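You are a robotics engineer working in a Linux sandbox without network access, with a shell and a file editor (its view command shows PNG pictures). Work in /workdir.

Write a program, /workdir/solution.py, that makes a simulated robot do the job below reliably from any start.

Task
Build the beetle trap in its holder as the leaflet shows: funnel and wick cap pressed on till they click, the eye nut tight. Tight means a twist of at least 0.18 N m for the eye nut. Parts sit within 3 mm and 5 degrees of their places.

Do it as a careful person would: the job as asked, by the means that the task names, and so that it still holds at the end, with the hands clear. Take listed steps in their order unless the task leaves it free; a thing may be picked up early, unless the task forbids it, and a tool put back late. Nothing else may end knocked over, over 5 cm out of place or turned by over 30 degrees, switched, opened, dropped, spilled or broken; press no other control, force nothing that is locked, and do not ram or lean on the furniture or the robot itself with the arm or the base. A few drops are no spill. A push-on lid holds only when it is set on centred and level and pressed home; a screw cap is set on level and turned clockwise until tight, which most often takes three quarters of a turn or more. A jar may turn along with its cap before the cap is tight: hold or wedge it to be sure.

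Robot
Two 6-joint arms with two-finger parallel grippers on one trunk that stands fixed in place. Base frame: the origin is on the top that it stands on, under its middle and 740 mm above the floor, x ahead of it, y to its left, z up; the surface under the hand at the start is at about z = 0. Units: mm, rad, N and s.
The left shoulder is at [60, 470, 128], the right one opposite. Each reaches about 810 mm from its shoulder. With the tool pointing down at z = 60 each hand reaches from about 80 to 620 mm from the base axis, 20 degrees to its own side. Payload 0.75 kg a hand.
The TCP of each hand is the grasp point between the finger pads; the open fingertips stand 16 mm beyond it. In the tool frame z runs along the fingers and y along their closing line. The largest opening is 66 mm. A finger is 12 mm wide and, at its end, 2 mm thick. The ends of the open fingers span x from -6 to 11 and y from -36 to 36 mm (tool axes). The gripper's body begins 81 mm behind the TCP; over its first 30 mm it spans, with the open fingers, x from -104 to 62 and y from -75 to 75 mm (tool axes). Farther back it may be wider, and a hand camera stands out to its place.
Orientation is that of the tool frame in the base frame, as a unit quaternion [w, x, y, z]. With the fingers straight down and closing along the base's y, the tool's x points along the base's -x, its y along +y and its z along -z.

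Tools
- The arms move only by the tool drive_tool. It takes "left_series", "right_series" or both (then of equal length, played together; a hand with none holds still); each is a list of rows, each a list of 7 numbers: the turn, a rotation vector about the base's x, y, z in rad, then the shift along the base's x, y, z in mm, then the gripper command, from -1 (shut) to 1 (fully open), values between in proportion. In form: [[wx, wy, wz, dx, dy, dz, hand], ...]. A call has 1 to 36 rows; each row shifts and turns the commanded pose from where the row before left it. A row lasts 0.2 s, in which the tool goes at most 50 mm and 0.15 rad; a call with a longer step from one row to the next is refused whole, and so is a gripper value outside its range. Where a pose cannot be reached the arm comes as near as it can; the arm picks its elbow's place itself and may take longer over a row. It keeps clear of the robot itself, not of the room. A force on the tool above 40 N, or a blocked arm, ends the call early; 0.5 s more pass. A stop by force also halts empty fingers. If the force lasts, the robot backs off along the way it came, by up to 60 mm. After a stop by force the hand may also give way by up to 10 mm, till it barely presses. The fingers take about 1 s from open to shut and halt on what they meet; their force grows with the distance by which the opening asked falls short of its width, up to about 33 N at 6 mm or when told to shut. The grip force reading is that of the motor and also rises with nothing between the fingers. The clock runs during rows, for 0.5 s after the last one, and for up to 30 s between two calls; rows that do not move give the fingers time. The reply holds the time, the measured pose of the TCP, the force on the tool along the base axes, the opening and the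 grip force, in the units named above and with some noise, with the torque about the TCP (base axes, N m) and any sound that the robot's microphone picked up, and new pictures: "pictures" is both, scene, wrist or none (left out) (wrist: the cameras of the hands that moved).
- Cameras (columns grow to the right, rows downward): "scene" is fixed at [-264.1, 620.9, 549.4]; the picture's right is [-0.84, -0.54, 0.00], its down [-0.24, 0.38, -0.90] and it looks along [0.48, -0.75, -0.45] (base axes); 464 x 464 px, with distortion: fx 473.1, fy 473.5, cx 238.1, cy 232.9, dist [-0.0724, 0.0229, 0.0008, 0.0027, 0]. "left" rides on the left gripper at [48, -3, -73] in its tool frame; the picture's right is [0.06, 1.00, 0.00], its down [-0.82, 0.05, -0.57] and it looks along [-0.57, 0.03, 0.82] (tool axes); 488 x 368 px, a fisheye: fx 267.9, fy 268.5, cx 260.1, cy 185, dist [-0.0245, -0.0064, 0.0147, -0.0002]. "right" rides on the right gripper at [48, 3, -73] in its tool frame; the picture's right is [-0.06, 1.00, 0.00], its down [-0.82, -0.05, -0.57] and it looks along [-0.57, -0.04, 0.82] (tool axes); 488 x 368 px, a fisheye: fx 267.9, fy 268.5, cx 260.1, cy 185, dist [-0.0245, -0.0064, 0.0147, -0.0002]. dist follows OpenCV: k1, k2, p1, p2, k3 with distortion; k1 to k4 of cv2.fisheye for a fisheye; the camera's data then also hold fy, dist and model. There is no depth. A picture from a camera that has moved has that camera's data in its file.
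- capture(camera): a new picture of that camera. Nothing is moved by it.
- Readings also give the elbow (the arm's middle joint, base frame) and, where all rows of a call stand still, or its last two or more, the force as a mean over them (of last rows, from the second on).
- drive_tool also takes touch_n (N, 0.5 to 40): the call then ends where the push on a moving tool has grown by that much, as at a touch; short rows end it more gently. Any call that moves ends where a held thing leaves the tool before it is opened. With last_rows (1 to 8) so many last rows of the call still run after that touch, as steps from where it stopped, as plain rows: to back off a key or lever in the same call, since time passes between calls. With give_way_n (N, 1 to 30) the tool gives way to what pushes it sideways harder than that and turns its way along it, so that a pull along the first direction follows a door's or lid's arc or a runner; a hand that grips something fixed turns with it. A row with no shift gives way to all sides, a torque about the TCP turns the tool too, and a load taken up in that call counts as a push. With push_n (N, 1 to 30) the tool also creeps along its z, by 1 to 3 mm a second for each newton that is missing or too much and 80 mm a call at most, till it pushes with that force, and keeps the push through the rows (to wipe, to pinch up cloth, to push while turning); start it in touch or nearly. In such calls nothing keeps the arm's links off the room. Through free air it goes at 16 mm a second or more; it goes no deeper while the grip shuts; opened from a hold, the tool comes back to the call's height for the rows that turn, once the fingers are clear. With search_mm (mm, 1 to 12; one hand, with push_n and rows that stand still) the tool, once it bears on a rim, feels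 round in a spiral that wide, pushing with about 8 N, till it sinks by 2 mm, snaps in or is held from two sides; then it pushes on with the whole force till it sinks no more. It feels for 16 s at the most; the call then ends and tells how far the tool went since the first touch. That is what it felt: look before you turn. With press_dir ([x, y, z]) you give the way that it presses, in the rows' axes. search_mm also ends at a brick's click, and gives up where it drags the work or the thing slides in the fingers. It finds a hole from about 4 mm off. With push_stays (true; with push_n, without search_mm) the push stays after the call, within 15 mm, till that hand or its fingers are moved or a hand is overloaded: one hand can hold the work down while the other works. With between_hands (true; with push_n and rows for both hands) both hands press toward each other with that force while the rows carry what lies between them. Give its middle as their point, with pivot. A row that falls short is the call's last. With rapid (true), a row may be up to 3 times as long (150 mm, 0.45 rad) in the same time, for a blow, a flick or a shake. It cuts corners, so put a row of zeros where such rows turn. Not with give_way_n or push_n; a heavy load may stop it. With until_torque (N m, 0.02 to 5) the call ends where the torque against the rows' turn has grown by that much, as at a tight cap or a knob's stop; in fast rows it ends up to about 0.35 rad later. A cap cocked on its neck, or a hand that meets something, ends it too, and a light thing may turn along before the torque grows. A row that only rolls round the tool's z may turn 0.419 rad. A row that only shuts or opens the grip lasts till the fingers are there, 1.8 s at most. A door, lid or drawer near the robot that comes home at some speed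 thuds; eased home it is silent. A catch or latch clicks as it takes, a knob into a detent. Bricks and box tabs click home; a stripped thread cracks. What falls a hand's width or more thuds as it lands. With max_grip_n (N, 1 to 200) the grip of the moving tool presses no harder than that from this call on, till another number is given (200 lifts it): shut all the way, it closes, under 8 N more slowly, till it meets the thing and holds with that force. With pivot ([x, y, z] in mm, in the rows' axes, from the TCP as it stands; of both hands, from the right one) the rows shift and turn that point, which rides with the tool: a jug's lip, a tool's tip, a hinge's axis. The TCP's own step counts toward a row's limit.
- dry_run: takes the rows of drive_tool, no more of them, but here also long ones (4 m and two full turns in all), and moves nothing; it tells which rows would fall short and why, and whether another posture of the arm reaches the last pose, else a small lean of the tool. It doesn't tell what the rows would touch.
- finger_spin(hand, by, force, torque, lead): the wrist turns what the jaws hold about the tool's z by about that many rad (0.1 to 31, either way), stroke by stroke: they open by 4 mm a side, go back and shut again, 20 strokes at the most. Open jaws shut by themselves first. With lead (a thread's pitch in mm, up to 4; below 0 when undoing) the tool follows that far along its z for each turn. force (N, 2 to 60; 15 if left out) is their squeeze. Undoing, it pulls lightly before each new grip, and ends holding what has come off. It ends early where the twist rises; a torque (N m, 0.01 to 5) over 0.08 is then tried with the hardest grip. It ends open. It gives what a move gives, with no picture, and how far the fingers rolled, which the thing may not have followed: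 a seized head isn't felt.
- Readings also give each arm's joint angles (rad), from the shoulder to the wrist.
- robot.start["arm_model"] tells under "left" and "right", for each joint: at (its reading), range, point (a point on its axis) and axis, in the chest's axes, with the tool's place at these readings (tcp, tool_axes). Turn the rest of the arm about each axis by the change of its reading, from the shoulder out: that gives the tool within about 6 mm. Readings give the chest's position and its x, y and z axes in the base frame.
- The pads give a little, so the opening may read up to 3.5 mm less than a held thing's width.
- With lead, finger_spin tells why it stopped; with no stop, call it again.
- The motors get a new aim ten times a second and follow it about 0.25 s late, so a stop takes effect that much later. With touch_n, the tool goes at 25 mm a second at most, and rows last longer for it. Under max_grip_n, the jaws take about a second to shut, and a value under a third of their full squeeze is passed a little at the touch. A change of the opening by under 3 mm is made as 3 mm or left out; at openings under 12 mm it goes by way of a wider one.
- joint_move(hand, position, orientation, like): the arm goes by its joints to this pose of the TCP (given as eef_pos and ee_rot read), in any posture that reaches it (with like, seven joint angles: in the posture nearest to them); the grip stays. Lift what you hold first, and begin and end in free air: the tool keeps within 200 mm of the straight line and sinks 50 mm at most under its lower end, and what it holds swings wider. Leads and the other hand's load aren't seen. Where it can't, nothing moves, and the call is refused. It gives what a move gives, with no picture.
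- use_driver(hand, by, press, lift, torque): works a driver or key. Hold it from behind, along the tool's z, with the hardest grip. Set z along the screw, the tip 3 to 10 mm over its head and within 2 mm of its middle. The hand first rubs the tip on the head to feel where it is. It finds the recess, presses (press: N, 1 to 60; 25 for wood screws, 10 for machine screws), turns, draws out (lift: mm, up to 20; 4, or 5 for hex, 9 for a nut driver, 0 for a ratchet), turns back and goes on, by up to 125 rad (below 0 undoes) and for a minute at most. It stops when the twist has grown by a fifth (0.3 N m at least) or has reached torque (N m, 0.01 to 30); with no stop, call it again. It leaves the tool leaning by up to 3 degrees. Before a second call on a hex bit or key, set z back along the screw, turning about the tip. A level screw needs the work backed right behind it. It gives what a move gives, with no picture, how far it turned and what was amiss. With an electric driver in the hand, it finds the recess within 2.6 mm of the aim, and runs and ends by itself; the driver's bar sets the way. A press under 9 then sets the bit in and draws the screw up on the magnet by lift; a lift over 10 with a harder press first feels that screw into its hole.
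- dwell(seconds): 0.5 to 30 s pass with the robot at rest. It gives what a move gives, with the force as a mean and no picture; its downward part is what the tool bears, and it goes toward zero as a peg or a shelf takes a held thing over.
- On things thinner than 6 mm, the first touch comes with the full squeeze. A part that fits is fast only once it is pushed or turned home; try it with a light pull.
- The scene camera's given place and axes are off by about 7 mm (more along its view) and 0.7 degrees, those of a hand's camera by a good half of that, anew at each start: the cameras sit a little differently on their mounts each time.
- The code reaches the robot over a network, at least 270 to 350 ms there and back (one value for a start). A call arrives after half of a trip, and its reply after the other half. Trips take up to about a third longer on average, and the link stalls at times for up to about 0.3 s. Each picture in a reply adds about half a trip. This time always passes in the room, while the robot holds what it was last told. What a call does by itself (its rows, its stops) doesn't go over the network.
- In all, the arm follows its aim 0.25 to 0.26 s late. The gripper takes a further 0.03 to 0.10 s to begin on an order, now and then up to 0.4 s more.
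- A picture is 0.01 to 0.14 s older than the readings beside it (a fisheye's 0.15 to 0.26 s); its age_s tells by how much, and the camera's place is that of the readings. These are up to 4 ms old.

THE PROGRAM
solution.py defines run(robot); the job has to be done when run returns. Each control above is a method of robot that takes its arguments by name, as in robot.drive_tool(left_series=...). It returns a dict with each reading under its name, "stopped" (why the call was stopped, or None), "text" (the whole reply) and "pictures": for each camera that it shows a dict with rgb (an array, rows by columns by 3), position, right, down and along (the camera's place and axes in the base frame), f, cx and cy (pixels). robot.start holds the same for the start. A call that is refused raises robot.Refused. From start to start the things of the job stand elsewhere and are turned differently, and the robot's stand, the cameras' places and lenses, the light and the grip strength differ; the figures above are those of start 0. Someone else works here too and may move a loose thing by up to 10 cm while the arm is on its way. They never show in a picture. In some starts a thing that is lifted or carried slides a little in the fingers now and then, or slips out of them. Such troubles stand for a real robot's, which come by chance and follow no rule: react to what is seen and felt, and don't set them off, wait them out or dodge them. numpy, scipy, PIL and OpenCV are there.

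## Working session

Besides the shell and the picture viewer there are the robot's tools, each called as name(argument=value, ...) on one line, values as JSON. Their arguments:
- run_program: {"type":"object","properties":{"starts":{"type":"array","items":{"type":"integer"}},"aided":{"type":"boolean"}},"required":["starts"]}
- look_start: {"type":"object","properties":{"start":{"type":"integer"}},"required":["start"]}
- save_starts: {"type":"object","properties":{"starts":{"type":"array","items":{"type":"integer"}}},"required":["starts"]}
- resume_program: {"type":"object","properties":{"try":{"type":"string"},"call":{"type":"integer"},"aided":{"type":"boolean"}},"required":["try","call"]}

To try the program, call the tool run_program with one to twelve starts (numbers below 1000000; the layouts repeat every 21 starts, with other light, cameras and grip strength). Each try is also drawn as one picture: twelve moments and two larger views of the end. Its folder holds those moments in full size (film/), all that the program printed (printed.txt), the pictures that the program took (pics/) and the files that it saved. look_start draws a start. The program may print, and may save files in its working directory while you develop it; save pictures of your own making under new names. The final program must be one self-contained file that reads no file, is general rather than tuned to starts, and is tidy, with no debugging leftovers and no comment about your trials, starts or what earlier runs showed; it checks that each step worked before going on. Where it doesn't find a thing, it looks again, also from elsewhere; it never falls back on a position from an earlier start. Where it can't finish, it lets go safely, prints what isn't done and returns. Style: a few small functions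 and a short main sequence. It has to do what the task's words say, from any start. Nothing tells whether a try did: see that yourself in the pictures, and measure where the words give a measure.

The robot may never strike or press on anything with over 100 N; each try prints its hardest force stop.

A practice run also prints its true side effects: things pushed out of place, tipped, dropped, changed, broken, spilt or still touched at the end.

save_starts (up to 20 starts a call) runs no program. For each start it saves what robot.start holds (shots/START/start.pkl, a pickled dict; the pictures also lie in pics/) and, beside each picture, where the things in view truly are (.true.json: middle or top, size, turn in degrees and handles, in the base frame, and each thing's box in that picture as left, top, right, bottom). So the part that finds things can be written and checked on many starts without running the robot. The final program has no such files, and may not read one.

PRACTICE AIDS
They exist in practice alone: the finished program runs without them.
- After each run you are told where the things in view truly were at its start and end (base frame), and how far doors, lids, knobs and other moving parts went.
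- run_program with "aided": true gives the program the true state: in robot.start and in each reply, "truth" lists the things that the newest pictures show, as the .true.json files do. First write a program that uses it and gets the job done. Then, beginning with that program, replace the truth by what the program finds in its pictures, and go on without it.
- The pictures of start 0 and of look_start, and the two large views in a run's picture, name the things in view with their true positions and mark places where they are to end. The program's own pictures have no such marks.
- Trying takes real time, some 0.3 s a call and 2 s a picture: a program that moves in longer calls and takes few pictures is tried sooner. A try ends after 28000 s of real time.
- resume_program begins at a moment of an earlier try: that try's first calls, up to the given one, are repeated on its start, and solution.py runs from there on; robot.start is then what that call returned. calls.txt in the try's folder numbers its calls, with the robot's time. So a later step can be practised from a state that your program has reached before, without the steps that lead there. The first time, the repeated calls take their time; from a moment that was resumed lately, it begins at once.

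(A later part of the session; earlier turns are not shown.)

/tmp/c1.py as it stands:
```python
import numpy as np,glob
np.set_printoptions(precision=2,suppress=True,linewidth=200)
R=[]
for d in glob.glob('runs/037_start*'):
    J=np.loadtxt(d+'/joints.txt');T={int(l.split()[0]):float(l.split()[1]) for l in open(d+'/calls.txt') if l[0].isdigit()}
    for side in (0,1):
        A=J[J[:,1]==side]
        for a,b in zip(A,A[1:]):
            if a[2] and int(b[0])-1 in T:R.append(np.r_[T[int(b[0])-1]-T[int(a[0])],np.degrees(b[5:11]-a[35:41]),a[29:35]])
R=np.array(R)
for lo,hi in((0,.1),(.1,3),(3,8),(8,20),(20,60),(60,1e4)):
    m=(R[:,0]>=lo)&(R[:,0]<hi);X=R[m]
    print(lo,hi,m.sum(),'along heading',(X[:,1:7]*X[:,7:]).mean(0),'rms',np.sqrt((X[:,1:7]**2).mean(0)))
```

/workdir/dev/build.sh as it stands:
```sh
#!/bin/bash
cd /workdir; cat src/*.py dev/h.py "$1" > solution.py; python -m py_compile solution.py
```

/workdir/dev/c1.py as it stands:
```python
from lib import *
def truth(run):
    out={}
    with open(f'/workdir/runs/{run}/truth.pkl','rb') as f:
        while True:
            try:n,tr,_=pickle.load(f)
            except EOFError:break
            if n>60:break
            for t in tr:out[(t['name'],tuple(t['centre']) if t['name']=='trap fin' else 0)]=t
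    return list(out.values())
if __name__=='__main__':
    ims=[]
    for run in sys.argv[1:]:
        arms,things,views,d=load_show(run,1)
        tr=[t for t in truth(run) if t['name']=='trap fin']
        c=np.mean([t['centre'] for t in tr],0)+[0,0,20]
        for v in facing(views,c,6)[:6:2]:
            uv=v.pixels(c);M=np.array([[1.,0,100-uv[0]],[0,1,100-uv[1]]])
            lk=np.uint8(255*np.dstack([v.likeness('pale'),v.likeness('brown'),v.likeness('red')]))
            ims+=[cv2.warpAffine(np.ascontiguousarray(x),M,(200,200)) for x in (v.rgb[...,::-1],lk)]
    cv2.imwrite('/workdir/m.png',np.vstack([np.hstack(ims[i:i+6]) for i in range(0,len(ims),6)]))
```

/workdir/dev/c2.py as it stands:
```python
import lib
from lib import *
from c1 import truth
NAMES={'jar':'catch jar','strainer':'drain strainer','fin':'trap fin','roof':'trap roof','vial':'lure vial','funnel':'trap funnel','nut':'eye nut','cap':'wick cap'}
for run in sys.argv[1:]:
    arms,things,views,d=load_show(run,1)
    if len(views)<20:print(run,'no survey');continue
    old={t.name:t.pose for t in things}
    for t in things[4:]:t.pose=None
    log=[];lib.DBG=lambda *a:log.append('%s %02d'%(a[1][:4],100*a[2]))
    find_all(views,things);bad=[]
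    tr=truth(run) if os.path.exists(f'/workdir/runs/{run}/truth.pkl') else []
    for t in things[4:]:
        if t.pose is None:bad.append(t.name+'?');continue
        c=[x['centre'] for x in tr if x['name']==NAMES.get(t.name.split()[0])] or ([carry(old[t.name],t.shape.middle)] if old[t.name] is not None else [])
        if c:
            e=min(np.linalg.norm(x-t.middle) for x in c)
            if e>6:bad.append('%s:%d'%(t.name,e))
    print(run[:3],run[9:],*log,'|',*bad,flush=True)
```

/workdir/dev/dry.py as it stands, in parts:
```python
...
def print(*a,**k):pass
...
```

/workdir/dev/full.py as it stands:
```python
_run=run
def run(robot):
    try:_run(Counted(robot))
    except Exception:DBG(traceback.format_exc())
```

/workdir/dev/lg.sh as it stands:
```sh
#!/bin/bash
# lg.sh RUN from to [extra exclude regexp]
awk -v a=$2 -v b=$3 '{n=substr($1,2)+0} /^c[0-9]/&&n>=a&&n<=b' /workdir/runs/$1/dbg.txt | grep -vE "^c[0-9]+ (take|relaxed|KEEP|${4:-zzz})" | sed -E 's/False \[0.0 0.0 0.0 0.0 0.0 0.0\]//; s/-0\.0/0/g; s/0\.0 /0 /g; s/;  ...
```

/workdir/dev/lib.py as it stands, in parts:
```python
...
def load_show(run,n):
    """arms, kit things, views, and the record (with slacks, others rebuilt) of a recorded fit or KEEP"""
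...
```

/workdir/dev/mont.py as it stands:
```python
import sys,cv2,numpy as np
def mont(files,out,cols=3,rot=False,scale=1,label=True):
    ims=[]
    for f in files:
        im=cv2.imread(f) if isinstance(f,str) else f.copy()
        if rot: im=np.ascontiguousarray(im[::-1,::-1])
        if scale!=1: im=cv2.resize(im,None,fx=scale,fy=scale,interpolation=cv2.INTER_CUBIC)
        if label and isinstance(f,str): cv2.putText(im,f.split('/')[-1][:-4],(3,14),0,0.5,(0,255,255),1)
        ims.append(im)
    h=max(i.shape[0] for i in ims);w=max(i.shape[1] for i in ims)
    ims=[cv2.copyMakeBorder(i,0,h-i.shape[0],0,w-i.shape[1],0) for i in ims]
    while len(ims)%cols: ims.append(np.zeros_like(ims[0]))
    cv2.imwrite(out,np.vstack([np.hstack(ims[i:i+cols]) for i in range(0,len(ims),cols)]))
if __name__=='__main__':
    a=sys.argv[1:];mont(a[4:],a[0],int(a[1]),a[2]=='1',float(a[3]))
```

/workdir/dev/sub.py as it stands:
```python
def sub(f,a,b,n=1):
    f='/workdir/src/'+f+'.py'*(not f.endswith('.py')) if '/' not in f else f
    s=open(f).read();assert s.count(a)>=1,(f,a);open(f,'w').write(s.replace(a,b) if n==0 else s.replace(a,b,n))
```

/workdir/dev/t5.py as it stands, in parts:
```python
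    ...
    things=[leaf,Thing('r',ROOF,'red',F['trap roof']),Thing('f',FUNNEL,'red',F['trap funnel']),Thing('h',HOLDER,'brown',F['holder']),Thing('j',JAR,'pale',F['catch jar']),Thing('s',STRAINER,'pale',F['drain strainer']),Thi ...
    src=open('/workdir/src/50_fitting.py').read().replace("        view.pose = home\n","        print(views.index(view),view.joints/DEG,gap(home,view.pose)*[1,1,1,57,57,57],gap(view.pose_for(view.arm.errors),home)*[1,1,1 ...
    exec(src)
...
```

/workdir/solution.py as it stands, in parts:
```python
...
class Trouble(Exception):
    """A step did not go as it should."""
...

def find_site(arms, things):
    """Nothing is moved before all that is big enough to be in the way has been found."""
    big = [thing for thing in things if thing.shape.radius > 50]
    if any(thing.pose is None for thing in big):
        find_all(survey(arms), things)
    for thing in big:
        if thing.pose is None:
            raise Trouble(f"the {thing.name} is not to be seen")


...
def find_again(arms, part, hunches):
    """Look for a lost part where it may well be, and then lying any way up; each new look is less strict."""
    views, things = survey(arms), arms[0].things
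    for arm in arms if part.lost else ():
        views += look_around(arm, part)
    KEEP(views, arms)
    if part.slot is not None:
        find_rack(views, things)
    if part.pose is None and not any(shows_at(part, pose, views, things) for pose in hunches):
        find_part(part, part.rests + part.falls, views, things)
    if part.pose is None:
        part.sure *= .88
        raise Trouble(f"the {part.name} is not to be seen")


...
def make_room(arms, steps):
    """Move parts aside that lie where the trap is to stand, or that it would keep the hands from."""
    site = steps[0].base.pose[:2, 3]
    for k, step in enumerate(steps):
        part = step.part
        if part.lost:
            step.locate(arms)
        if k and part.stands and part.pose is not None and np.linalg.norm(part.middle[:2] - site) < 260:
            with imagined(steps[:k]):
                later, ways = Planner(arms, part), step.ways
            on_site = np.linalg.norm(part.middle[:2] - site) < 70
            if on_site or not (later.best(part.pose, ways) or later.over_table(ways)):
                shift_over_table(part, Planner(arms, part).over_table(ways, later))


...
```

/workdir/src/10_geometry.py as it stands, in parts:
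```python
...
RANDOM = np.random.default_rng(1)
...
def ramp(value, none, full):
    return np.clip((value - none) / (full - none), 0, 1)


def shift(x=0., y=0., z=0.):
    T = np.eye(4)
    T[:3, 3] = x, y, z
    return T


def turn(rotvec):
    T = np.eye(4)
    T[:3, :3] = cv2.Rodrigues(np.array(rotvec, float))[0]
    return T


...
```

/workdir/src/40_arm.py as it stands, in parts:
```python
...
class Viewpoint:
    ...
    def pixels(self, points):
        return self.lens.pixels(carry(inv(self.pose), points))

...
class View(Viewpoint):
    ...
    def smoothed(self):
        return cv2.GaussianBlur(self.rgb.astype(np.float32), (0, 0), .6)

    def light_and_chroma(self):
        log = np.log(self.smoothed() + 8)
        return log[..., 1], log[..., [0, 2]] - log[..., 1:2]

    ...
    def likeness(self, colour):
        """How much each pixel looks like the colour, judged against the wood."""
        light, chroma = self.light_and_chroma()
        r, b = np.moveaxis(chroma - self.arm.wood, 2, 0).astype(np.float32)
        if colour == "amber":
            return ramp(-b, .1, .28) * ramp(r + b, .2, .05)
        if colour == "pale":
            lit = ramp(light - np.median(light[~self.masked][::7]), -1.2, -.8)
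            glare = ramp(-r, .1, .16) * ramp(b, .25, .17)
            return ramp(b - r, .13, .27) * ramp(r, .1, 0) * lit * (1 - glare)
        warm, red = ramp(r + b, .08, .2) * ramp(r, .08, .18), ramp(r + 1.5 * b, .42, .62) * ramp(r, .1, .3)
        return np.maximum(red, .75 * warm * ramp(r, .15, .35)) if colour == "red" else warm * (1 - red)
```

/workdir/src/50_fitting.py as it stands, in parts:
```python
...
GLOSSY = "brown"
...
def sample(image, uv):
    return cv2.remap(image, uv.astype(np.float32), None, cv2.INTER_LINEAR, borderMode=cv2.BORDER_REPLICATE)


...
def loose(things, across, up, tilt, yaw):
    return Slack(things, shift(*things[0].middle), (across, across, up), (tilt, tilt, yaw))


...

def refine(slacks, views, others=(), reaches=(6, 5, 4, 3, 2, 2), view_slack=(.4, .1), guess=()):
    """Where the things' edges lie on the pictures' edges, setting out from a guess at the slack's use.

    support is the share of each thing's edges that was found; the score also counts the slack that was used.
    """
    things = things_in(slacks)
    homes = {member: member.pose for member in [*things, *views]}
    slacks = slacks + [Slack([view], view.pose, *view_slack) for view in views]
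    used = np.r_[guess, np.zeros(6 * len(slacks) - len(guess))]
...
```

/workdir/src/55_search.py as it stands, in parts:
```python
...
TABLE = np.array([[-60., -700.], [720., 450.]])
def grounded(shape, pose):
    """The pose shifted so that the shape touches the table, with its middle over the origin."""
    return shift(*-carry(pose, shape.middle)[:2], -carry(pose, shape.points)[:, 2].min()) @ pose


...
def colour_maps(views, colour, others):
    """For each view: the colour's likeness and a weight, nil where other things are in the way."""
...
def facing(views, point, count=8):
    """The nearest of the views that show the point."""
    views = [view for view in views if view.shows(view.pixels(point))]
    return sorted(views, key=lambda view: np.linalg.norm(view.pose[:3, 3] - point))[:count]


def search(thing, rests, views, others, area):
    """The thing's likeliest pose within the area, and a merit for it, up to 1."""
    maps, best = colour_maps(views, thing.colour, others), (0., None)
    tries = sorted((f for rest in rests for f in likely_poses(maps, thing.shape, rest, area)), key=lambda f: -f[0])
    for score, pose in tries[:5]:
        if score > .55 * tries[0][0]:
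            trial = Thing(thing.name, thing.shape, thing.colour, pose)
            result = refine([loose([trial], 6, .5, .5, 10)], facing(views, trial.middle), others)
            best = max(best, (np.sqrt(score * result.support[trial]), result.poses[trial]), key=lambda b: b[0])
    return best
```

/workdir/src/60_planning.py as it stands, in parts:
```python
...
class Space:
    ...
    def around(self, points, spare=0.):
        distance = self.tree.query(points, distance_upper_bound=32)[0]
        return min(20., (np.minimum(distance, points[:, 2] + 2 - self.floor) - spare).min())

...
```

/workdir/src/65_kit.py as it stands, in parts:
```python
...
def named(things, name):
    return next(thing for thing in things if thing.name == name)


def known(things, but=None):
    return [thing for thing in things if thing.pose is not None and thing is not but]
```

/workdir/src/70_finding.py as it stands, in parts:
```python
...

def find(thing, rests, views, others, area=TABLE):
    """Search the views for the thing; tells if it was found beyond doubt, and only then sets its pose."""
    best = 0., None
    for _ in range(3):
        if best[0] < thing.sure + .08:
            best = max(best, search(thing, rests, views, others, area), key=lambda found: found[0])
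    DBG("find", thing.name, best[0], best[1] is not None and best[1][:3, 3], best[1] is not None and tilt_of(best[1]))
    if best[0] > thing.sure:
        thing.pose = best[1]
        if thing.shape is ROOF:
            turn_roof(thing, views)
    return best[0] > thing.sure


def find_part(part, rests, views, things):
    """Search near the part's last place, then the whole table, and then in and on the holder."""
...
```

run_program(starts=[42,43,44,45,46,47,48,50,51,52], aided=true)

```text
start 42: the program ran to its end; ended at 211 s after 70 calls; force stops 0; side effects: bt fin1 is still touched; picture: runs/047_start42/film.png
truly, at the start (base frame, mm): catch jar middle [63.0, 135.0, 38.0], turned 152.0 degrees; drain strainer middle [400.0, 70.0, 29.0], turned 140.0 degrees; trap fin middle [269.0, 228.0, 70.0], turned -9.0 degrees; trap fin middle [261.0, 183.0, 70.0], turned -9.0 degrees; trap fin middle [254.0, 139.0, 70.0], turned -9.0 degrees; trap fin middle [247.0, 94.0, 70.0], turned -9.0 degrees; trap roof middle [361.0, -419.0, 12.0], turned 63.0 degrees; lure vial middle [365.0, 201.0, 30.0], turned -74.0 degrees; trap funnel middle [372.0, -161.0, 77.0], turned 162.0 degrees; eye nut middle [265.0, -270.0, 8.0], turned -174.0 degrees; wick cap middle [201.0, -330.0, 10.0], turned -147.0 degrees; fin rack middle [234.0, 165.0, 22.0], turned -99.0 degrees; trap leaflet middle [624.0, -81.0, 133.0], turned -90.0 degrees
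truly, at the end (base frame, mm): catch jar middle [63.0, 135.0, 38.0], turned 152.0 degrees; drain strainer middle [400.0, 70.0, 29.0], turned 140.0 degrees; trap fin middle [269.0, 228.0, 70.0], turned -9.0 degrees; trap fin middle [262.0, 183.0, 73.0], turned -10.0 degrees; trap fin middle [254.0, 139.0, 70.0], turned -9.0 degrees; trap fin middle [247.0, 95.0, 70.0], turned -9.0 degrees; trap roof middle [361.0, -419.0, 12.0], turned 63.0 degrees; lure vial middle [365.0, 201.0, 30.0], turned -74.0 degrees; trap funnel middle [372.0, -161.0, 77.0], turned 162.0 degrees; eye nut middle [265.0, -270.0, 8.0], turned -174.0 degrees; wick cap middle [201.0, -330.0, 10.0], turned -147.0 degrees; fin rack middle [234.0, 165.0, 22.0], turned -99.0 degrees; trap leaflet middle [624.0, -81.0, 133.0], turned -90.0 degrees

start 43: the program ran to its end; ended at 205 s after 68 calls; force stops 0; side effects: bt fin0 is still touched; picture: runs/047_start43/film.png
truly, at the start (base frame, mm): catch jar middle [341.0, 88.0, 38.0], turned 120.0 degrees; drain strainer middle [244.0, 20.0, 29.0], turned 43.0 degrees; trap fin middle [192.0, 272.0, 70.0], turned 17.0 degrees; trap fin middle [205.0, 228.0, 70.0], turned 17.0 degrees; trap fin middle [218.0, 185.0, 70.0], turned 17.0 degrees; trap fin middle [231.0, 142.0, 70.0], turned 17.0 degrees; trap roof middle [359.0, -546.0, 12.0], turned -149.0 degrees; lure vial middle [89.0, -76.0, 30.0], turned -81.0 degrees; trap funnel middle [248.0, -216.0, 77.0], turned 24.0 degrees; eye nut middle [-32.0, -315.0, 8.0], turned -123.0 degrees; wick cap middle [231.0, -385.0, 10.0], turned 23.0 degrees; trap leaflet middle [482.0, -185.0, 133.0], turned -85.0 degrees; fin rack middle [189.0, 200.0, 22.0], turned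 -73.0 degrees
truly, at the end (base frame, mm): catch jar middle [341.0, 88.0, 38.0], turned 120.0 degrees; drain strainer middle [244.0, 20.0, 29.0], turned 43.0 degrees; trap fin middle [195.0, 268.0, 120.0], turned 17.0 degrees; trap fin middle [206.0, 226.0, 70.0], turned 17.0 degrees; trap fin middle [218.0, 183.0, 70.0], turned 17.0 degrees; trap fin middle [231.0, 140.0, 70.0], turned 17.0 degrees; trap roof middle [359.0, -546.0, 12.0], turned -149.0 degrees; lure vial middle [89.0, -76.0, 30.0], turned -81.0 degrees; trap funnel middle [248.0, -216.0, 77.0], turned 24.0 degrees; eye nut middle [-32.0, -315.0, 8.0], turned -123.0 degrees; wick cap middle [231.0, -385.0, 10.0], turned 23.0 degrees; fin rack middle [189.0, 198.0, 22.0], turned -73.0 degrees; trap leaflet middle [482.0, -185.0, 133.0], turned -85.0 degrees

start 44: the program ran to its end; ended at 197 s after 67 calls; force stops 0; side effects: bt fin3 is still touched; picture: runs/047_start44/film.png
truly, at the start (base frame, mm): catch jar middle [174.0, -129.0, 38.0], turned 69.0 degrees; drain strainer middle [359.0, 244.0, 29.0], turned -9.0 degrees; trap fin middle [331.0, 122.0, 70.0], turned 2.0 degrees; trap fin middle [332.0, 77.0, 70.0], turned 2.0 degrees; trap fin middle [334.0, 32.0, 70.0], turned 2.0 degrees; trap fin middle [335.0, -13.0, 70.0], turned 2.0 degrees; trap roof middle [304.0, -524.0, 12.0], turned -41.0 degrees; lure vial middle [105.0, -19.0, 30.0], turned -98.0 degrees; trap funnel middle [290.0, -310.0, 99.0], turned -90.0 degrees; eye nut middle [467.0, -287.0, 8.0], turned 43.0 degrees; wick cap middle [163.0, -321.0, 10.0], turned 110.0 degrees
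truly, at the end (base frame, mm): catch jar middle [174.0, -129.0, 38.0], turned 69.0 degrees; drain strainer middle [359.0, 244.0, 29.0], turned -9.0 degrees; trap fin middle [331.0, 122.0, 70.0], turned 2.0 degrees; trap fin middle [332.0, 77.0, 70.0], turned 2.0 degrees; trap fin middle [334.0, 32.0, 70.0], turned 2.0 degrees; trap fin middle [335.0, -12.0, 116.0], turned 2.0 degrees; trap roof middle [304.0, -524.0, 12.0], turned -41.0 degrees; lure vial middle [105.0, -19.0, 30.0], turned -98.0 degrees; trap funnel middle [290.0, -310.0, 99.0], turned -90.0 degrees; eye nut middle [467.0, -287.0, 8.0], turned 43.0 degrees; fin rack middle [309.0, 54.0, 22.0], turned -88.0 degrees; trap leaflet middle [563.0, -16.0, 133.0], turned -80.0 degrees

start 45: the program ran to its end; ended at 558 s after 169 calls; force stops 0; side effects: none; picture: runs/047_start45/film.png
truly, at the start (base frame, mm): catch jar middle [138.0, 282.0, 38.0], turned 58.0 degrees; drain strainer middle [403.0, 235.0, 29.0], turned 92.0 degrees; trap fin middle [308.0, 230.0, 70.0], turned -3.0 degrees; trap fin middle [306.0, 185.0, 70.0], turned -3.0 degrees; trap fin middle [304.0, 140.0, 70.0], turned -3.0 degrees; trap fin middle [302.0, 95.0, 70.0], turned -3.0 degrees; trap roof middle [288.0, -394.0, 12.0], turned 100.0 degrees; lure vial middle [372.0, 0.0, 30.0], turned -58.0 degrees; trap funnel middle [152.0, -46.0, 77.0], turned 151.0 degrees; eye nut middle [408.0, -200.0, 8.0], turned 133.0 degrees; wick cap middle [152.0, -349.0, 10.0], turned 2.0 degrees; fin rack middle [281.0, 163.0, 22.0], turned -93.0 degrees; trap leaflet middle [576.0, 77.0, 133.0], turned -91.0 degrees
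truly, at the end (base frame, mm): catch jar middle [138.0, 282.0, 38.0], turned 58.0 degrees; drain strainer middle [403.0, 235.0, 29.0], turned 92.0 degrees; trap fin middle [308.0, 230.0, 70.0], turned -3.0 degrees; trap fin middle [306.0, 185.0, 70.0], turned -3.0 degrees; trap fin middle [427.0, 132.0, 42.0], turned -2.0 degrees; trap fin middle [302.0, 95.0, 70.0], turned -3.0 degrees; trap roof middle [288.0, -394.0, 12.0], turned 100.0 degrees; lure vial middle [372.0, 0.0, 30.0], turned -58.0 degrees; trap funnel middle [152.0, -46.0, 77.0], turned 151.0 degrees; eye nut middle [408.0, -200.0, 8.0], turned 133.0 degrees; trap leaflet middle [576.0, 77.0, 133.0], turned -91.0 degrees; fin rack middle [281.0, 163.0, 22.0], turned -93.0 degrees
the fin 2 slipped out of the hand; trying again
the fin 2 is not to be seen; trying again
the fin 2 is not to be seen

start 46: the program ran to its end; ended at 579 s after 181 calls; force stops 0; side effects: none; picture: runs/047_start46/film.png
truly, at the start (base frame, mm): catch jar middle [150.0, -62.0, 38.0], turned -49.0 degrees; drain strainer middle [391.0, -234.0, 29.0], turned 94.0 degrees; trap fin middle [308.0, 172.0, 70.0], turned -27.0 degrees; trap fin middle [287.0, 132.0, 70.0], turned -27.0 degrees; trap fin middle [267.0, 91.0, 70.0], turned -27.0 degrees; trap fin middle [247.0, 51.0, 70.0], turned -27.0 degrees; trap roof middle [356.0, -613.0, 12.0], turned 30.0 degrees; lure vial middle [409.0, 54.0, 30.0], turned -53.0 degrees; trap funnel middle [16.0, -216.0, 77.0], turned 156.0 degrees; eye nut middle [331.0, -328.0, 8.0], turned 71.0 degrees; wick cap middle [409.0, -359.0, 10.0], turned 132.0 degrees; trap leaflet middle [589.0, -197.0, 133.0], turned -100.0 degrees; fin rack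 middle [256.0, 122.0, 22.0], turned -117.0 degrees
truly, at the end (base frame, mm): catch jar middle [150.0, -62.0, 38.0], turned -49.0 degrees; drain strainer middle [391.0, -234.0, 29.0], turned 94.0 degrees; trap fin middle [308.0, 172.0, 70.0], turned -27.0 degrees; trap fin middle [423.0, 63.0, 2.0], turned 79.0 degrees; trap fin middle [267.0, 91.0, 70.0], turned -27.0 degrees; trap fin middle [247.0, 51.0, 70.0], turned -27.0 degrees; trap roof middle [356.0, -613.0, 12.0], turned 30.0 degrees; lure vial middle [404.0, 1.0, 12.0], turned -13.0 degrees; trap funnel middle [16.0, -216.0, 77.0], turned 156.0 degrees; eye nut middle [331.0, -328.0, 8.0], turned 71.0 degrees; wick cap middle [409.0, -359.0, 10.0], turned 132.0 degrees; fin rack middle [256.0, 122.0, 22.0], turned -117.0 degrees; trap leaflet middle [589.0, -197.0, 133.0], turned -100.0 degrees
the fin 3 slipped out of the hand; trying again
the fin 3 is not to be seen; trying again
the fin 3 is not to be seen

start 47: the program ran to its end; ended at 201 s after 68 calls; force stops 0; side effects: bt fin0 is still touched; picture: runs/047_start47/film.png
truly, at the start (base frame, mm): catch jar middle [108.0, -156.0, 38.0], turned -155.0 degrees; drain strainer middle [103.0, -69.0, 29.0], turned -78.0 degrees; trap fin middle [327.0, 184.0, 70.0], turned -12.0 degrees; trap fin middle [317.0, 141.0, 70.0], turned -12.0 degrees; trap fin middle [308.0, 97.0, 70.0], turned -12.0 degrees; trap fin middle [298.0, 53.0, 70.0], turned -12.0 degrees; trap roof middle [323.0, -400.0, 12.0], turned 81.0 degrees; lure vial middle [166.0, 108.0, 30.0], turned -24.0 degrees; trap funnel middle [403.0, -207.0, 77.0], turned -74.0 degrees; eye nut middle [145.0, -239.0, 8.0], turned -17.0 degrees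; wick cap middle [234.0, -599.0, 10.0], turned -23.0 degrees; trap leaflet middle [635.0, -143.0, 133.0], turned -100.0 degrees
truly, at the end (base frame, mm): catch jar middle [108.0, -156.0, 38.0], turned -155.0 degrees; drain strainer middle [103.0, -69.0, 29.0], turned -78.0 degrees; trap fin middle [327.0, 187.0, 119.0], turned -12.0 degrees; trap fin middle [317.0, 141.0, 70.0], turned -12.0 degrees; trap fin middle [308.0, 97.0, 70.0], turned -12.0 degrees; trap fin middle [298.0, 53.0, 70.0], turned -12.0 degrees; trap roof middle [323.0, -400.0, 12.0], turned 81.0 degrees; lure vial middle [166.0, 108.0, 30.0], turned -24.0 degrees; trap funnel middle [403.0, -207.0, 77.0], turned -74.0 degrees; eye nut middle [145.0, -239.0, 8.0], turned -17.0 degrees; wick cap middle [234.0, -599.0, 10.0], turned -23.0 degrees; fin rack middle [289.0, 124.0, 22.0], turned -102.0 degrees

start 48: the program ran to its end; ended at 453 s after 143 calls; force stops 0; side effects: bt fin3 is still touched; picture: runs/047_start48/film.png
truly, at the start (base frame, mm): catch jar middle [166.0, -38.0, 38.0], turned 152.0 degrees; drain strainer middle [437.0, -287.0, 29.0], turned 54.0 degrees; trap fin middle [337.0, 169.0, 70.0], turned 23.0 degrees; trap fin middle [355.0, 128.0, 70.0], turned 23.0 degrees; trap fin middle [372.0, 86.0, 70.0], turned 23.0 degrees; trap fin middle [389.0, 45.0, 70.0], turned 23.0 degrees; trap roof middle [367.0, -545.0, 12.0], turned -119.0 degrees; lure vial middle [454.0, -176.0, 30.0], turned -136.0 degrees; trap funnel middle [169.0, -208.0, 77.0], turned 144.0 degrees; eye nut middle [170.0, -325.0, 8.0], turned -142.0 degrees; wick cap middle [193.0, -566.0, 10.0], turned 110.0 degrees; fin rack middle [341.0, 98.0, 22.0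], turned -67.0 degrees
truly, at the end (base frame, mm): catch jar middle [166.0, -38.0, 38.0], turned 152.0 degrees; drain strainer middle [437.0, -287.0, 29.0], turned 54.0 degrees; trap fin middle [337.0, 169.0, 70.0], turned 22.0 degrees; trap fin middle [354.0, 127.0, 70.0], turned 23.0 degrees; trap fin middle [371.0, 85.0, 70.0], turned 23.0 degrees; trap fin middle [306.0, -16.0, 204.0], turned 155.0 degrees; trap roof middle [367.0, -545.0, 12.0], turned -119.0 degrees; lure vial middle [454.0, -176.0, 30.0], turned -136.0 degrees; trap funnel middle [169.0, -208.0, 77.0], turned 144.0 degrees; eye nut middle [170.0, -325.0, 8.0], turned -142.0 degrees; wick cap middle [193.0, -566.0, 10.0], turned 110.0 degrees; fin rack middle [341.0, 97.0, 22.0], turned -67.0 degrees; trap leaflet middle [617.0, -174.0, 133.0], turned -95.0 degrees
the fin 1 slipped out of the hand; trying again

start 50: the program ran to its end; ended at 430 s after 139 calls; force stops 0; side effects: bt fin1 is still touched; picture: runs/047_start50/film.png
truly, at the start (base frame, mm): catch jar middle [423.0, -53.0, 38.0], turned 56.0 degrees; drain strainer middle [410.0, 157.0, 29.0], turned -168.0 degrees; trap fin middle [241.0, 197.0, 70.0], turned 15.0 degrees; trap fin middle [252.0, 154.0, 70.0], turned 15.0 degrees; trap fin middle [264.0, 110.0, 70.0], turned 15.0 degrees; trap fin middle [275.0, 67.0, 70.0], turned 15.0 degrees; trap roof middle [340.0, -486.0, 12.0], turned -162.0 degrees; lure vial middle [156.0, -83.0, 30.0], turned -160.0 degrees; trap funnel middle [197.0, -283.0, 77.0], turned -76.0 degrees; eye nut middle [51.0, -299.0, 8.0], turned 80.0 degrees; wick cap middle [181.0, -400.0, 10.0], turned 101.0 degrees; trap leaflet middle [609.0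, -192.0, 133.0], turned -100.0 degrees; fin rack middle [235.0, 126.0, 22.0], turned -75.0 degrees
truly, at the end (base frame, mm): catch jar middle [423.0, -53.0, 38.0], turned 56.0 degrees; drain strainer middle [422.0, 148.0, 29.0], turned -173.0 degrees; trap fin middle [241.0, 197.0, 70.0], turned 15.0 degrees; trap fin middle [241.0, -2.0, 258.0], turned -19.0 degrees; trap fin middle [264.0, 110.0, 70.0], turned 15.0 degrees; trap fin middle [275.0, 67.0, 70.0], turned 15.0 degrees; trap roof middle [340.0, -486.0, 12.0], turned -162.0 degrees; lure vial middle [156.0, -83.0, 30.0], turned -160.0 degrees; trap funnel middle [197.0, -283.0, 77.0], turned -76.0 degrees; eye nut middle [51.0, -299.0, 8.0], turned 80.0 degrees; fin rack middle [235.0, 126.0, 22.0], turned -75.0 degrees
the fin 3 slipped out of the hand; trying again

start 51: the program ran to its end; ended at 402 s after 129 calls; force stops 0; side effects: bt fin0 is still touched; picture: runs/047_start51/film.png
truly, at the start (base frame, mm): catch jar middle [190.0, -19.0, 38.0], turned -56.0 degrees; drain strainer middle [429.0, -190.0, 29.0], turned -130.0 degrees; trap fin middle [432.0, 126.0, 70.0], turned -34.0 degrees; trap fin middle [408.0, 89.0, 70.0], turned -34.0 degrees; trap fin middle [383.0, 51.0, 70.0], turned -34.0 degrees; trap fin middle [358.0, 14.0, 70.0], turned -34.0 degrees; trap roof middle [261.0, -488.0, 12.0], turned 71.0 degrees; lure vial middle [144.0, 227.0, 30.0], turned 122.0 degrees; trap funnel middle [106.0, -222.0, 77.0], turned 3.0 degrees; eye nut middle [268.0, -320.0, 8.0], turned 0.0 degrees; wick cap middle [234.0, -237.0, 10.0], turned 151.0 degrees; fin rack middle [375.0, 83.0, 22.0], turned -124.0 degrees; trap leaflet middle [639.0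, -139.0, 133.0], turned -78.0 degrees
truly, at the end (base frame, mm): catch jar middle [190.0, -19.0, 38.0], turned -56.0 degrees; drain strainer middle [429.0, -190.0, 29.0], turned -130.0 degrees; trap fin middle [436.0, 129.0, 115.0], turned -33.0 degrees; trap fin middle [408.0, 89.0, 70.0], turned -34.0 degrees; trap fin middle [383.0, 51.0, 70.0], turned -34.0 degrees; trap fin middle [358.0, 14.0, 70.0], turned -34.0 degrees; trap roof middle [261.0, -488.0, 12.0], turned 71.0 degrees; lure vial middle [144.0, 227.0, 30.0], turned 122.0 degrees; trap funnel middle [106.0, -222.0, 77.0], turned 3.0 degrees; eye nut middle [268.0, -320.0, 8.0], turned 0.0 degrees; wick cap middle [234.0, -237.0, 10.0], turned 151.0 degrees; fin rack middle [375.0, 83.0, 22.0], turned -124.0 degrees; trap leaflet middle [639.0, -139.0, 133.0], turned -78.0 degrees
the fin 4 slipped out of the hand; trying again

start 52: the program ran to its end; ended at 209 s after 68 calls; force stops 0; side effects: bt fin3 is still touched; picture: runs/047_start52/film.png
truly, at the start (base frame, mm): catch jar middle [403.0, 284.0, 38.0], turned 170.0 degrees; drain strainer middle [182.0, -33.0, 29.0], turned 134.0 degrees; trap fin middle [203.0, 228.0, 70.0], turned -11.0 degrees; trap fin middle [195.0, 183.0, 70.0], turned -11.0 degrees; trap fin middle [187.0, 139.0, 70.0], turned -11.0 degrees; trap fin middle [178.0, 95.0, 70.0], turned -11.0 degrees; trap roof middle [333.0, -397.0, 12.0], turned -74.0 degrees; lure vial middle [274.0, -47.0, 38.0], turned 29.0 degrees; trap funnel middle [248.0, -158.0, 78.0], turned 165.0 degrees; eye nut middle [111.0, -331.0, 8.0], turned -114.0 degrees; wick cap middle [166.0, -185.0, 10.0], turned 132.0 degrees; fin rack middle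 [167.0, 166.0, 22.0], turned -101.0 degrees; trap leaflet middle [613.0, -19.0, 133.0], turned -86.0 degrees
truly, at the end (base frame, mm): catch jar middle [403.0, 284.0, 38.0], turned 170.0 degrees; drain strainer middle [182.0, -33.0, 29.0], turned 134.0 degrees; trap fin middle [203.0, 228.0, 70.0], turned -11.0 degrees; trap fin middle [195.0, 183.0, 70.0], turned -11.0 degrees; trap fin middle [187.0, 139.0, 70.0], turned -11.0 degrees; trap fin middle [180.0, 95.0, 119.0], turned -10.0 degrees; trap roof middle [333.0, -397.0, 12.0], turned -74.0 degrees; lure vial middle [274.0, -47.0, 38.0], turned 29.0 degrees; trap funnel middle [248.0, -158.0, 78.0], turned 165.0 degrees; eye nut middle [111.0, -331.0, 8.0], turned -114.0 degrees; wick cap middle [166.0, -185.0, 10.0], turned 132.0 degrees; fin rack middle [167.0, 166.0, 22.0], turned -101.0 degrees
```

```bash
cd /workdir; for s in 42 45 46 48 50 51; do echo == $s; dev/lg.sh 047_start$s 57 200 "CHECKPOINT|Traceback" | cut -c1-130 | head -24; done
```

```text
== 42
c59 #2 recheck fin 3 76 80 72 67 51 [1.0 0.1 0.1 0.1 0.2 0.1] E<-6 1 -1 t0 y0> E<-7 1 -1 t0 y0> 0s
c64 grip fin 3 1.90 3.00 32.80
c65 DROP fin 3 [252.7 183.2 115.0]
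c70 GOT IT
== 45
c59 #2 recheck fin 2 79 82 79 86 54 [0.4 0.2 0.3 -0.1 0.1 0.1] E<3 -3 -1 t0 y-0> E<2 -3 -1 t0 y-0> 0s
c64 grip fin 2 1.80 3.00 32.50
c65 DROP fin 2 [306.6 134.8 116.0]
c67 TROUBLE the fin 2 slipped out of the hand
c116 #4 shows_at fin 2 7 [1.5 0 0 -0.4 1.0 0.8] E<6 42 -1 t1 y1> 1s
c116 find fin 2 0.17 [503.7 152.6 1.2] 89.95
c116 find fin 2 0.25 [506.7 -118.3 1.5] 90.01
c116 TROUBLE the fin 2 is not to be seen
c169 #6 shows_at fin 2 13 [-9.2 -6.7 -1.3 2.2 -0.6 -5.1] E<-4 36 -2 t2 y-5> 1s
c169 find fin 2 0.15 [361.0 124.5 1.3] 89.94
c169 find fin 2 0.23 [540.2 -141.5 1.5] 89.95
c169 TROUBLE the fin 2 is not to be seen
== 46
c60 #2 recheck fin 3 64 68 66 61 46 [-0.2 -0.1 -0.1 0.1 -0.2 0.0] E<1 1 -1 t0 y1> E<1 1 -1 t0 y1> 0s
c65 grip fin 3 1.80 3.00 32.70
c67 DROP fin 3 [292.0 128.4 141.1]
c69 TROUBLE the fin 3 slipped out of the hand
c75 EVENT vial truly off by [-5.5 -55.3 -18.1] tilt 84
c125 #4 shows_at fin 3 9 [7.9 -5.5 -1.0 0.2 -0.3 3.0] E<28 36 -2 t0 y4> 1s
c125 find fin 3 0.14 [316.9 36.2 0.9] 89.72
c125 find fin 3 0.14 [316.8 36.1 0.8] 89.68
c125 TROUBLE the fin 3 is not to be seen
c181 #6 shows_at fin 3 9 [-6.3 -0.6 -1.0 0.1 -1.8 -0.1] E<14 41 -2 t2 y1> 1s
c181 find fin 3 0.14 [318.4 36.3 1.1] 89.82
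c181 find fin 3 0.14 [535.5 -110.7 1.5] 90.01
c181 TROUBLE the fin 3 is not to be seen
== 48
c59 #2 recheck fin 1 47 80 84 75 59 [-0.1 -0.3 1.0 0.1 0.3 -0.2] E<1 -1 -0 t0 y-0> E<0 -0 -0 t0 y-0> 1s
c64 grip fin 1 1.80 3.00 32.70
c65 DROP fin 1 [390.9 44.3 119.4]
c67 TROUBLE the fin 1 slipped out of the hand
c121 #4 shows_at fin 1 8 [-0.7 -0.7 -0.4 0.4 -0.2 0.3] E<18 -41 -1 t1 y0> 1s
c121 find fin 1 0.65 [453.1 104.8 1.6] 90.58
c121 moves fin 1 ('left', 53) ('right', 5)
c124 #5 recheck fin 1 77 [0.8 0 0 0.2 0.1 0.2] E<2 1 -1 t1 y0> 0s
c129 grip fin 1 55.10 56.50 32.50
c133 #6 recheck fin 1 71 [-0.2 0 0.1 -0.6 0 -0.7] E<2 -0 -1 t0 y0> 0s
c138 grip fin 1 1.80 3.00 33.00
c143 GOT IT
== 50
c60 #2 recheck fin 3 66 64 71 63 44 [0.4 -0.5 -0.2 0.4 0 0] E<2 -5 -1 t0 y-1> E<1 -6 -2 t0 y-1> 0s
c65 grip fin 3 1.80 3.00 32.70
c67 DROP fin 3 [275.6 156.6 165.4]
c68 SOUND heard: thud
c69 TROUBLE the fin 3 slipped out of the hand
c117 #4 shows_at fin 3 12 [-1.2 6.6 -1.4 -1.7 -0.3 1.6] E<12 -42 -3 t2 y0> 1s
c117 find fin 3 0.55 [351.6 146.0 6.6] 92.03
c117 moves fin 3 ('left', 48) ('right', 5)
c120 #5 recheck fin 3 65 [-0.2 0.7 1.2 0 -0.2 -0.1] E<3 -6 -4 t-2 y0> 0s
c125 grip fin 3 54.70 56.50 32.60
c129 #6 recheck fin 3 63 [6.3 0.1 -0.3 0.2 3.7 -4.2] E<4 -7 -2 t-1 y0> 0s
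c134 grip fin 3 2.00 3.00 33.10
c139 GOT IT
== 51
c59 #2 recheck fin 4 73 87 72 68 54 [1.2 0.7 0.2 0.4 0.1 0.2] E<-0 2 -1 t0 y1> E<-1 1 -1 t0 y1> 0s
c64 grip fin 4 1.70 3.00 32.80
c65 DROP fin 4 [432.0 126.5 115.8]
c67 TROUBLE the fin 4 slipped out of the hand
c117 #4 shows_at fin 4 71 [0.7 -1.0 -0.5 0.2 -0.3 0.0] E<-2 1 -1 t0 y-0> 0s
c117 moves fin 4 ('left', 55)
c121 #5 recheck fin 4 76 [-0.6 0.3 -0.1 0.1 -0.1 0] E<-3 1 -1 t1 y-0> 0s
c126 grip fin 4 1.70 3.00 33.60
c129 GOT IT
```

```bash
cd /workdir/dev; export OMP_NUM_THREADS=1 OPENBLAS_NUM_THREADS=1; cat > c5.py <<'EOF'
from lib import *
ims=[]
for run,c in (('047_start45',[427,132,42]),('047_start46',[423,63,2])):
    arms,things,views,d=load_show(run,3);c=np.array(c,float)
    print([(t['centre'],t['tilt'],t['yaw']) for t in d['truth']['trap fin'][1]])
    for v,m in colour_maps(facing(views,c,12)[:12:3],'red',known(things)):
        uv=v.pixels(c);M=np.array([[1.,0,150-uv[0]],[0,1,110-uv[1]]]);im=v.rgb[...,::-1].copy();im[m[...,1]==0]//=2
        ims+=[cv2.warpAffine(im,M,(300,220))]
cv2.imwrite('/workdir/m.png',np.vstack([np.hstack(ims[i:i+4]) for i in range(0,len(ims),4)]))
EOF
python c5.py
```

```text
[([308.0, 230.0, 70.0], 0, -3.0), ([306.0, 185.0, 70.0], 0, -3.0), ([427.0, 132.0, 42.0], 70, -2.0), ([302.0, 95.0, 70.0], 0, -3.0)]
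[([308.0, 172.0, 70.0], 0, -27.0), ([423.0, 63.0, 2.0], 90, 79.0), ([267.0, 91.0, 70.0], 0, -27.0), ([247.0, 51.0, 70.0], 0, -27.0)]
```

View /workdir/m.png

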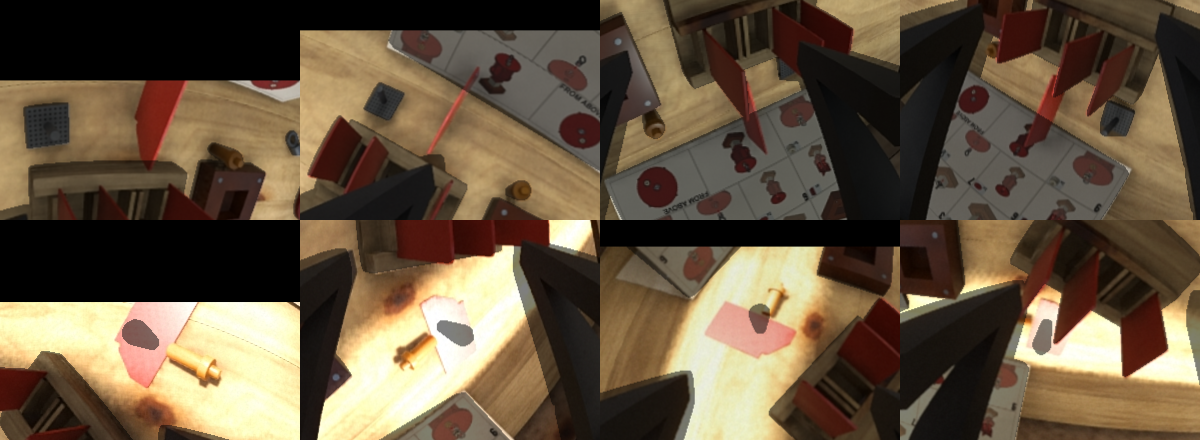

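```bash
cd /workdir/dev; export OMP_NUM_THREADS=1 OPENBLAS_NUM_THREADS=1; python - <<'EOF'
from sub import sub
s=open('/workdir/src/40_arm.py').read();a=s.index('        if colour == "amber":')
sub('40_arm',s[a:],'''        if colour == "amber":
            return ramp(-b, .1, .28) * ramp(r + b, .2, .05)
        overexposed = ramp(self.smoothed()[..., 0], 225, 250)
        red = ramp(r + 1.5 * b, .42, .62) * ramp(r + .23 * overexposed, .1, .3)
        if colour == "pale":
            lit = ramp(light - np.median(light[~self.masked][::7]), -1.2, -.8)
            glare = ramp(-r, .1, .16) * ramp(b, .25, .17)
            return ramp(b - r, .13, .27) * ramp(r, .1, 0) * lit * (1 - glare) * (1 - red)
        warm = ramp(r + b, .08, .2) * ramp(r, .08, .18)
        return np.maximum(red, .75 * warm * ramp(r, .15, .35)) if colour == "red" else warm * (1 - red)
''')
sub('55_search','''def search(thing, rests, views, others, area):
    """The thing's likeliest pose within the area, and a merit for it, up to 1."""''','''def search(thing, rests, views, others, area, lean):
    """The thing's likeliest pose within the area, some lean degrees off a rest; and a merit for it, up to 1."""''')
sub('55_search','''            result = refine([loose([trial], 6, .5, .5, 10)], facing(views, trial.middle), others)''','''            reaches = (12, 10, 8, 7) * (lean > 1) + (6, 5, 4, 3, 2, 2)
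            result = refine([loose([trial], 6, lean, lean, 10)], facing(views, trial.middle), others, reaches)''')
sub('70_finding','area=TABLE):','area=TABLE, lean=.5):')
sub('70_finding','others, area), key','others, area, lean), key')
sub('50_fitting','others=(), reaches=(6, 5, 4, 3, 2, 2), view_slack','others, reaches, view_slack')
EOF
cat > c6.py <<'EOF'
import lib
from lib import *
lib.DBG=lambda *a:print(*a)
for run,name in (('047_start45','fin 2'),('047_start46','fin 3'),('047_start50','fin 3')):
    arms,things,views,d=load_show(run,3);p=named(things,name);p.last_pose=shift(300,130,100)
    t=time.process_time();find_part(p,p.falls,views,things);print(time.process_time()-t)
    for k in range(2):
        p.pose=None;t=time.process_time()
        find(p,[grounded(p.shape,turn(v)) for v in Rotation.random(50,RANDOM).as_rotvec()],facing(views,p.last_pose[:3,3]*[1,1,0],16),known(things),around(p.last_pose[:3,3],170),10);print(time.process_time()-t)
EOF
python c6.py
```

```text
find fin 2 0.1600233700661862 [410.17 104.94   1.58] 90.0097089801853
find fin 2 0.25059632415616784 [ 506.62 -118.44    1.5 ] 90.00161729696799
12.762911948
find fin 2 0.6089947969100015 [371.45 128.68  20.35] 70.45705026532396
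27.194294494999998
find fin 2 0.5983555991245884 [371.46 128.69  20.33] 70.4356245181841
26.994956935000005
find fin 3 0.20139290581134084 [484.68  53.5    1.34] 89.96490910873908
find fin 3 0.19990140016558594 [484.66  53.59   1.38] 90.0224674664364
15.759812368000013
find fin 3 0.1626994757448171 [320.43  33.54  13.88] 88.17581705979855
90.90740619599998
find fin 3 0.16569066713099032 [422.62 131.63  70.79] 125.84136160877883
92.05213237400002
find fin 3 0.5488527139543494 [351.58 145.94   6.8 ] 92.09859142700533
2.5247472649999736
find fin 3 0.5828098980178251 [350.27 146.19  14.28] 94.38609036104825
53.062320174000035
find fin 3 0.6194205504036696 [350.24 146.32  14.52] 94.46286625090215
27.510273885000004
```

```bash
cd /workdir/dev; export OMP_NUM_THREADS=1 OPENBLAS_NUM_THREADS=1; cat > c7.py <<'EOF'
from lib import *
ims=[]
arms,things,views,d=load_show('047_start46',3);c=np.array([423,63,2.]);print([a.wood for a in arms])
for v in facing(views,c,8):
    uv=v.pixels(c);M=np.array([[1.,0,75-uv[0]],[0,1,75-uv[1]]]);x,y=uv.astype(int);print(v.rgb[y,x],(v.light_and_chroma()[1][y,x]-v.arm.wood),end='; ')
    lk=np.uint8(255*np.dstack([v.likeness('pale'),v.likeness('amber'),v.likeness('red')]))
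    ims+=[cv2.warpAffine(np.ascontiguousarray(x),M,(150,150)) for x in (v.rgb[...,::-1],lk)]
cv2.imwrite('/workdir/m.png',np.vstack([np.hstack(ims[i:i+8]) for i in range(0,len(ims),8)]))
EOF
python c7.py
```

```text
[array([ 0.2 , -0.39], dtype=float32), array([ 0.2 , -0.33], dtype=float32)]
[255 197 184] [0.05 0.26]; [229 150 134] [0.2  0.28]; [255 255 255] [-0.2   0.39]; [255 255 252] [-0.2   0.32]; [246 249 238] [-0.21  0.34]; [255 255 255] [-0.2   0.33]; [231 164 150] [0.12 0.3 ]; [239 158 141] [0.2  0.28]; 
```

View /workdir/m.png

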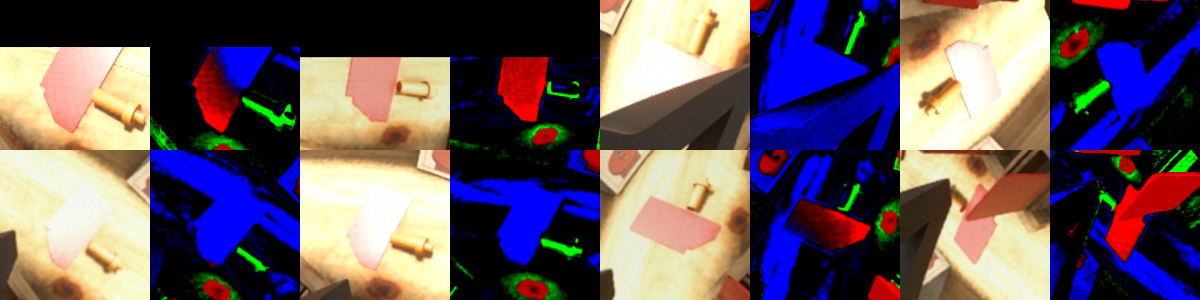

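```bash
cd /workdir/dev; export OMP_NUM_THREADS=1 OPENBLAS_NUM_THREADS=1; python - <<'EOF'
from sub import sub
sub('40_arm','''        overexposed = ramp(self.smoothed()[..., 0], 225, 250)
        red = ramp(r + 1.5 * b, .42, .62) * ramp(r + .23 * overexposed, .1, .3)
''','''        redder = r + .2 * ramp(self.smoothed()[..., 0], 190, 240) * ramp(r, -.15, 0)
        red = ramp(redder + 1.5 * b, .42, .62) * ramp(redder, .1, .3)
''')
sub('40_arm','''    @functools.lru_cache(12)
    def likeness''','''    @functools.lru_cache(12)
    def bleached(self, colour):
        """Where the sun has washed the colour out."""
        return ramp(self.smoothed()[..., 1], 205, 240) * (colour != "pale")

    @functools.lru_cache(12)
    def likeness''')
sub('55_search','''        maps.append((view,''','''        free = free * (1 - view.bleached(colour))
        maps.append((view,''')
sub('50_fitting','''    inside = 1 if colour == GLOSSY else sample(view.likeness(colour), across[:, 2:-2] - 1.7 * normals[:, None])
''','''    within = across[:, 2:-2] - 1.7 * normals[:, None]
    inside = colour == GLOSSY or np.maximum(sample(view.likeness(colour), within),
                                            .6 * sample(view.bleached(colour), within))
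''')
EOF
sed -i 's/for k in range(2)/for k in range(0)/' c6.py; python c6.py
R=($(cd ../runs; ls -d 046_* 047_*)); n=${#R[@]}; (python c2.py ${R[@]:0:n/2} > /tmp/c2a.txt 2>&1 &  python c2.py ${R[@]:n/2} > /tmp/c2b.txt 2>&1; wait); cat /tmp/c2a.txt /tmp/c2b.txt | sed -E 's/ [a-z]+( [1-4])?:[6-9]\b//g'
```

```text
find fin 2 0.15989451490586595 [409.34 104.99   1.6 ] 90.01720899909341
find fin 2 0.25059632415616784 [ 506.62 -118.44    1.5 ] 90.00161729696799
12.376233506999998
find fin 3 0.45589293386281704 [363.55  76.88   1.53] 90.25277977421585
7.531083113999999
find fin 3 0.5512036763179422 [351.6  145.96   6.6 ] 92.01231049285803
2.3477549489999987
046 101 roof 60 fin  64 funn 64 hold 59 leaf 68 jar 49 stra 51 cap 56 cap 16 cap 28 nut 63 vial 63 | cap?
046 102 roof 65 fin  69 funn 62 hold 61 leaf 67 jar 57 stra 52 cap 69 nut 67 vial 62 |
046 117 roof 67 fin  74 funn 61 hold 61 leaf 64 jar 61 stra 53 cap 67 nut 67 vial 54 |
046 118 roof 65 fin  73 funn 56 hold 61 leaf 69 jar 66 stra 56 cap 69 nut 69 vial 58 |
046 124 roof 66 fin  70 funn 66 hold 62 leaf 72 jar 60 stra 57 cap 65 nut 57 vial 51 |
046 129 roof 64 fin  61 funn 61 hold 64 leaf 69 jar 53 stra 53 cap 71 nut 69 vial 64 |
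046 136 roof 65 fin  66 funn 50 hold 64 leaf 70 jar 65 stra 54 cap 49 cap 14 cap 14 nut 65 vial 08 vial 54 | cap?
046 144 roof 64 fin  69 funn 60 hold 61 leaf 67 jar 50 stra 51 cap 68 nut 66 vial 62 |
046 155 roof 65 fin  56 funn 64 hold 61 leaf 67 jar 50 stra 53 cap 61 nut 68 vial 53 |
046 157 roof 63 fin  60 funn 54 hold 65 leaf 71 jar 52 stra 56 cap 49 cap 00 cap 13 nut 66 vial 10 vial 62 | cap?
046 34 roof 62 fin  47 funn 63 hold 60 leaf 63 jar 58 stra 54 cap 68 nut 68 vial 61 |
046 54 roof 67 fin  66 funn 63 hold 60 leaf 64 jar 52 stra 53 cap 68 nut 65 vial 41 |
047 42 roof 65 fin  72 funn 63 hold 67 leaf 62 jar 57 stra 54 cap 69 nut 70 vial 69 |
047 43 roof 65 fin  65 funn 63 hold 65 leaf 62 jar 61 stra 52 cap 66 nut 64 vial 52 |
047 44 roof 64 fin  69 funn 59 hold 62 leaf 67 jar 53 stra 52 cap 66 nut 73 vial 49 |
047 45 roof 65 fin  67 funn 65 hold 66 leaf 77 jar 67 stra 58 cap 74 nut 70 vial 66 |
047 46 roof 62 fin  63 funn 60 hold 60 leaf 49 jar 54 stra 51 cap 57 cap 00 cap 17 nut 70 vial 41 | cap?
047 47 roof 64 fin  70 funn 60 hold 61 leaf 69 jar 54 stra 56 cap 72 nut 64 vial 44 |
047 48 roof 61 fin  65 funn 64 hold 60 leaf 64 jar 62 stra 53 cap 68 nut 66 vial 60 |
047 50 roof 65 fin  65 funn 64 hold 63 leaf 73 jar 63 stra 53 cap 69 nut 66 vial 54 |
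047 51 roof 65 fin  72 funn 64 hold 63 leaf 61 jar 62 stra 58 cap 74 nut 68 vial 50 |
047 52 roof 64 fin  69 funn 54 hold 65 leaf 68 jar 60 stra 54 cap 54 cap 10 cap 13 nut 68 vial 12 vial 56 | cap?
```

```bash
cd /workdir/dev; python - <<'EOF'
from sub import sub
sub('70_finding','''    for thing in big:
        if thing.pose is None:
            raise Trouble(f"the {thing.name} is not to be seen")
''','''    for thing in big:
        insist_on(thing)
''')
sub('70_finding','''def find_site(''','''def insist_on(thing):
    """A thing that is still missing is a trouble, and the next look for it is less strict."""
    if thing.pose is None:
        thing.sure *= .88
        raise Trouble(f"the {thing.name} is not to be seen")


def find_site(''')
sub('70_finding','''    if part.pose is None:
        part.sure *= .88
        raise Trouble(f"the {part.name} is not to be seen")''','''    if part.lost:
        spot = part.last_pose[:3, 3] * [1, 1, 0]
        leaning = [grounded(part.shape, turn(rotvec)) for rotvec in Rotation.random(50, RANDOM).as_rotvec()]
        find(part, leaning, facing(views, spot, 16), known(things), around(spot, 170), 10)
    insist_on(part)''')
sub('70_finding','''"""Look for a lost part where it may well be, and then lying any way up; each new look is less strict."""''','''"""Look for a lost part: where it may well be, then lying any way up, and then leaning on something."""''')
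EOF
cd ..; dev/build.sh dev/full.py; python -c "import ast;ast.parse(open('solution.py').read())"
```

```text
(no output)
```

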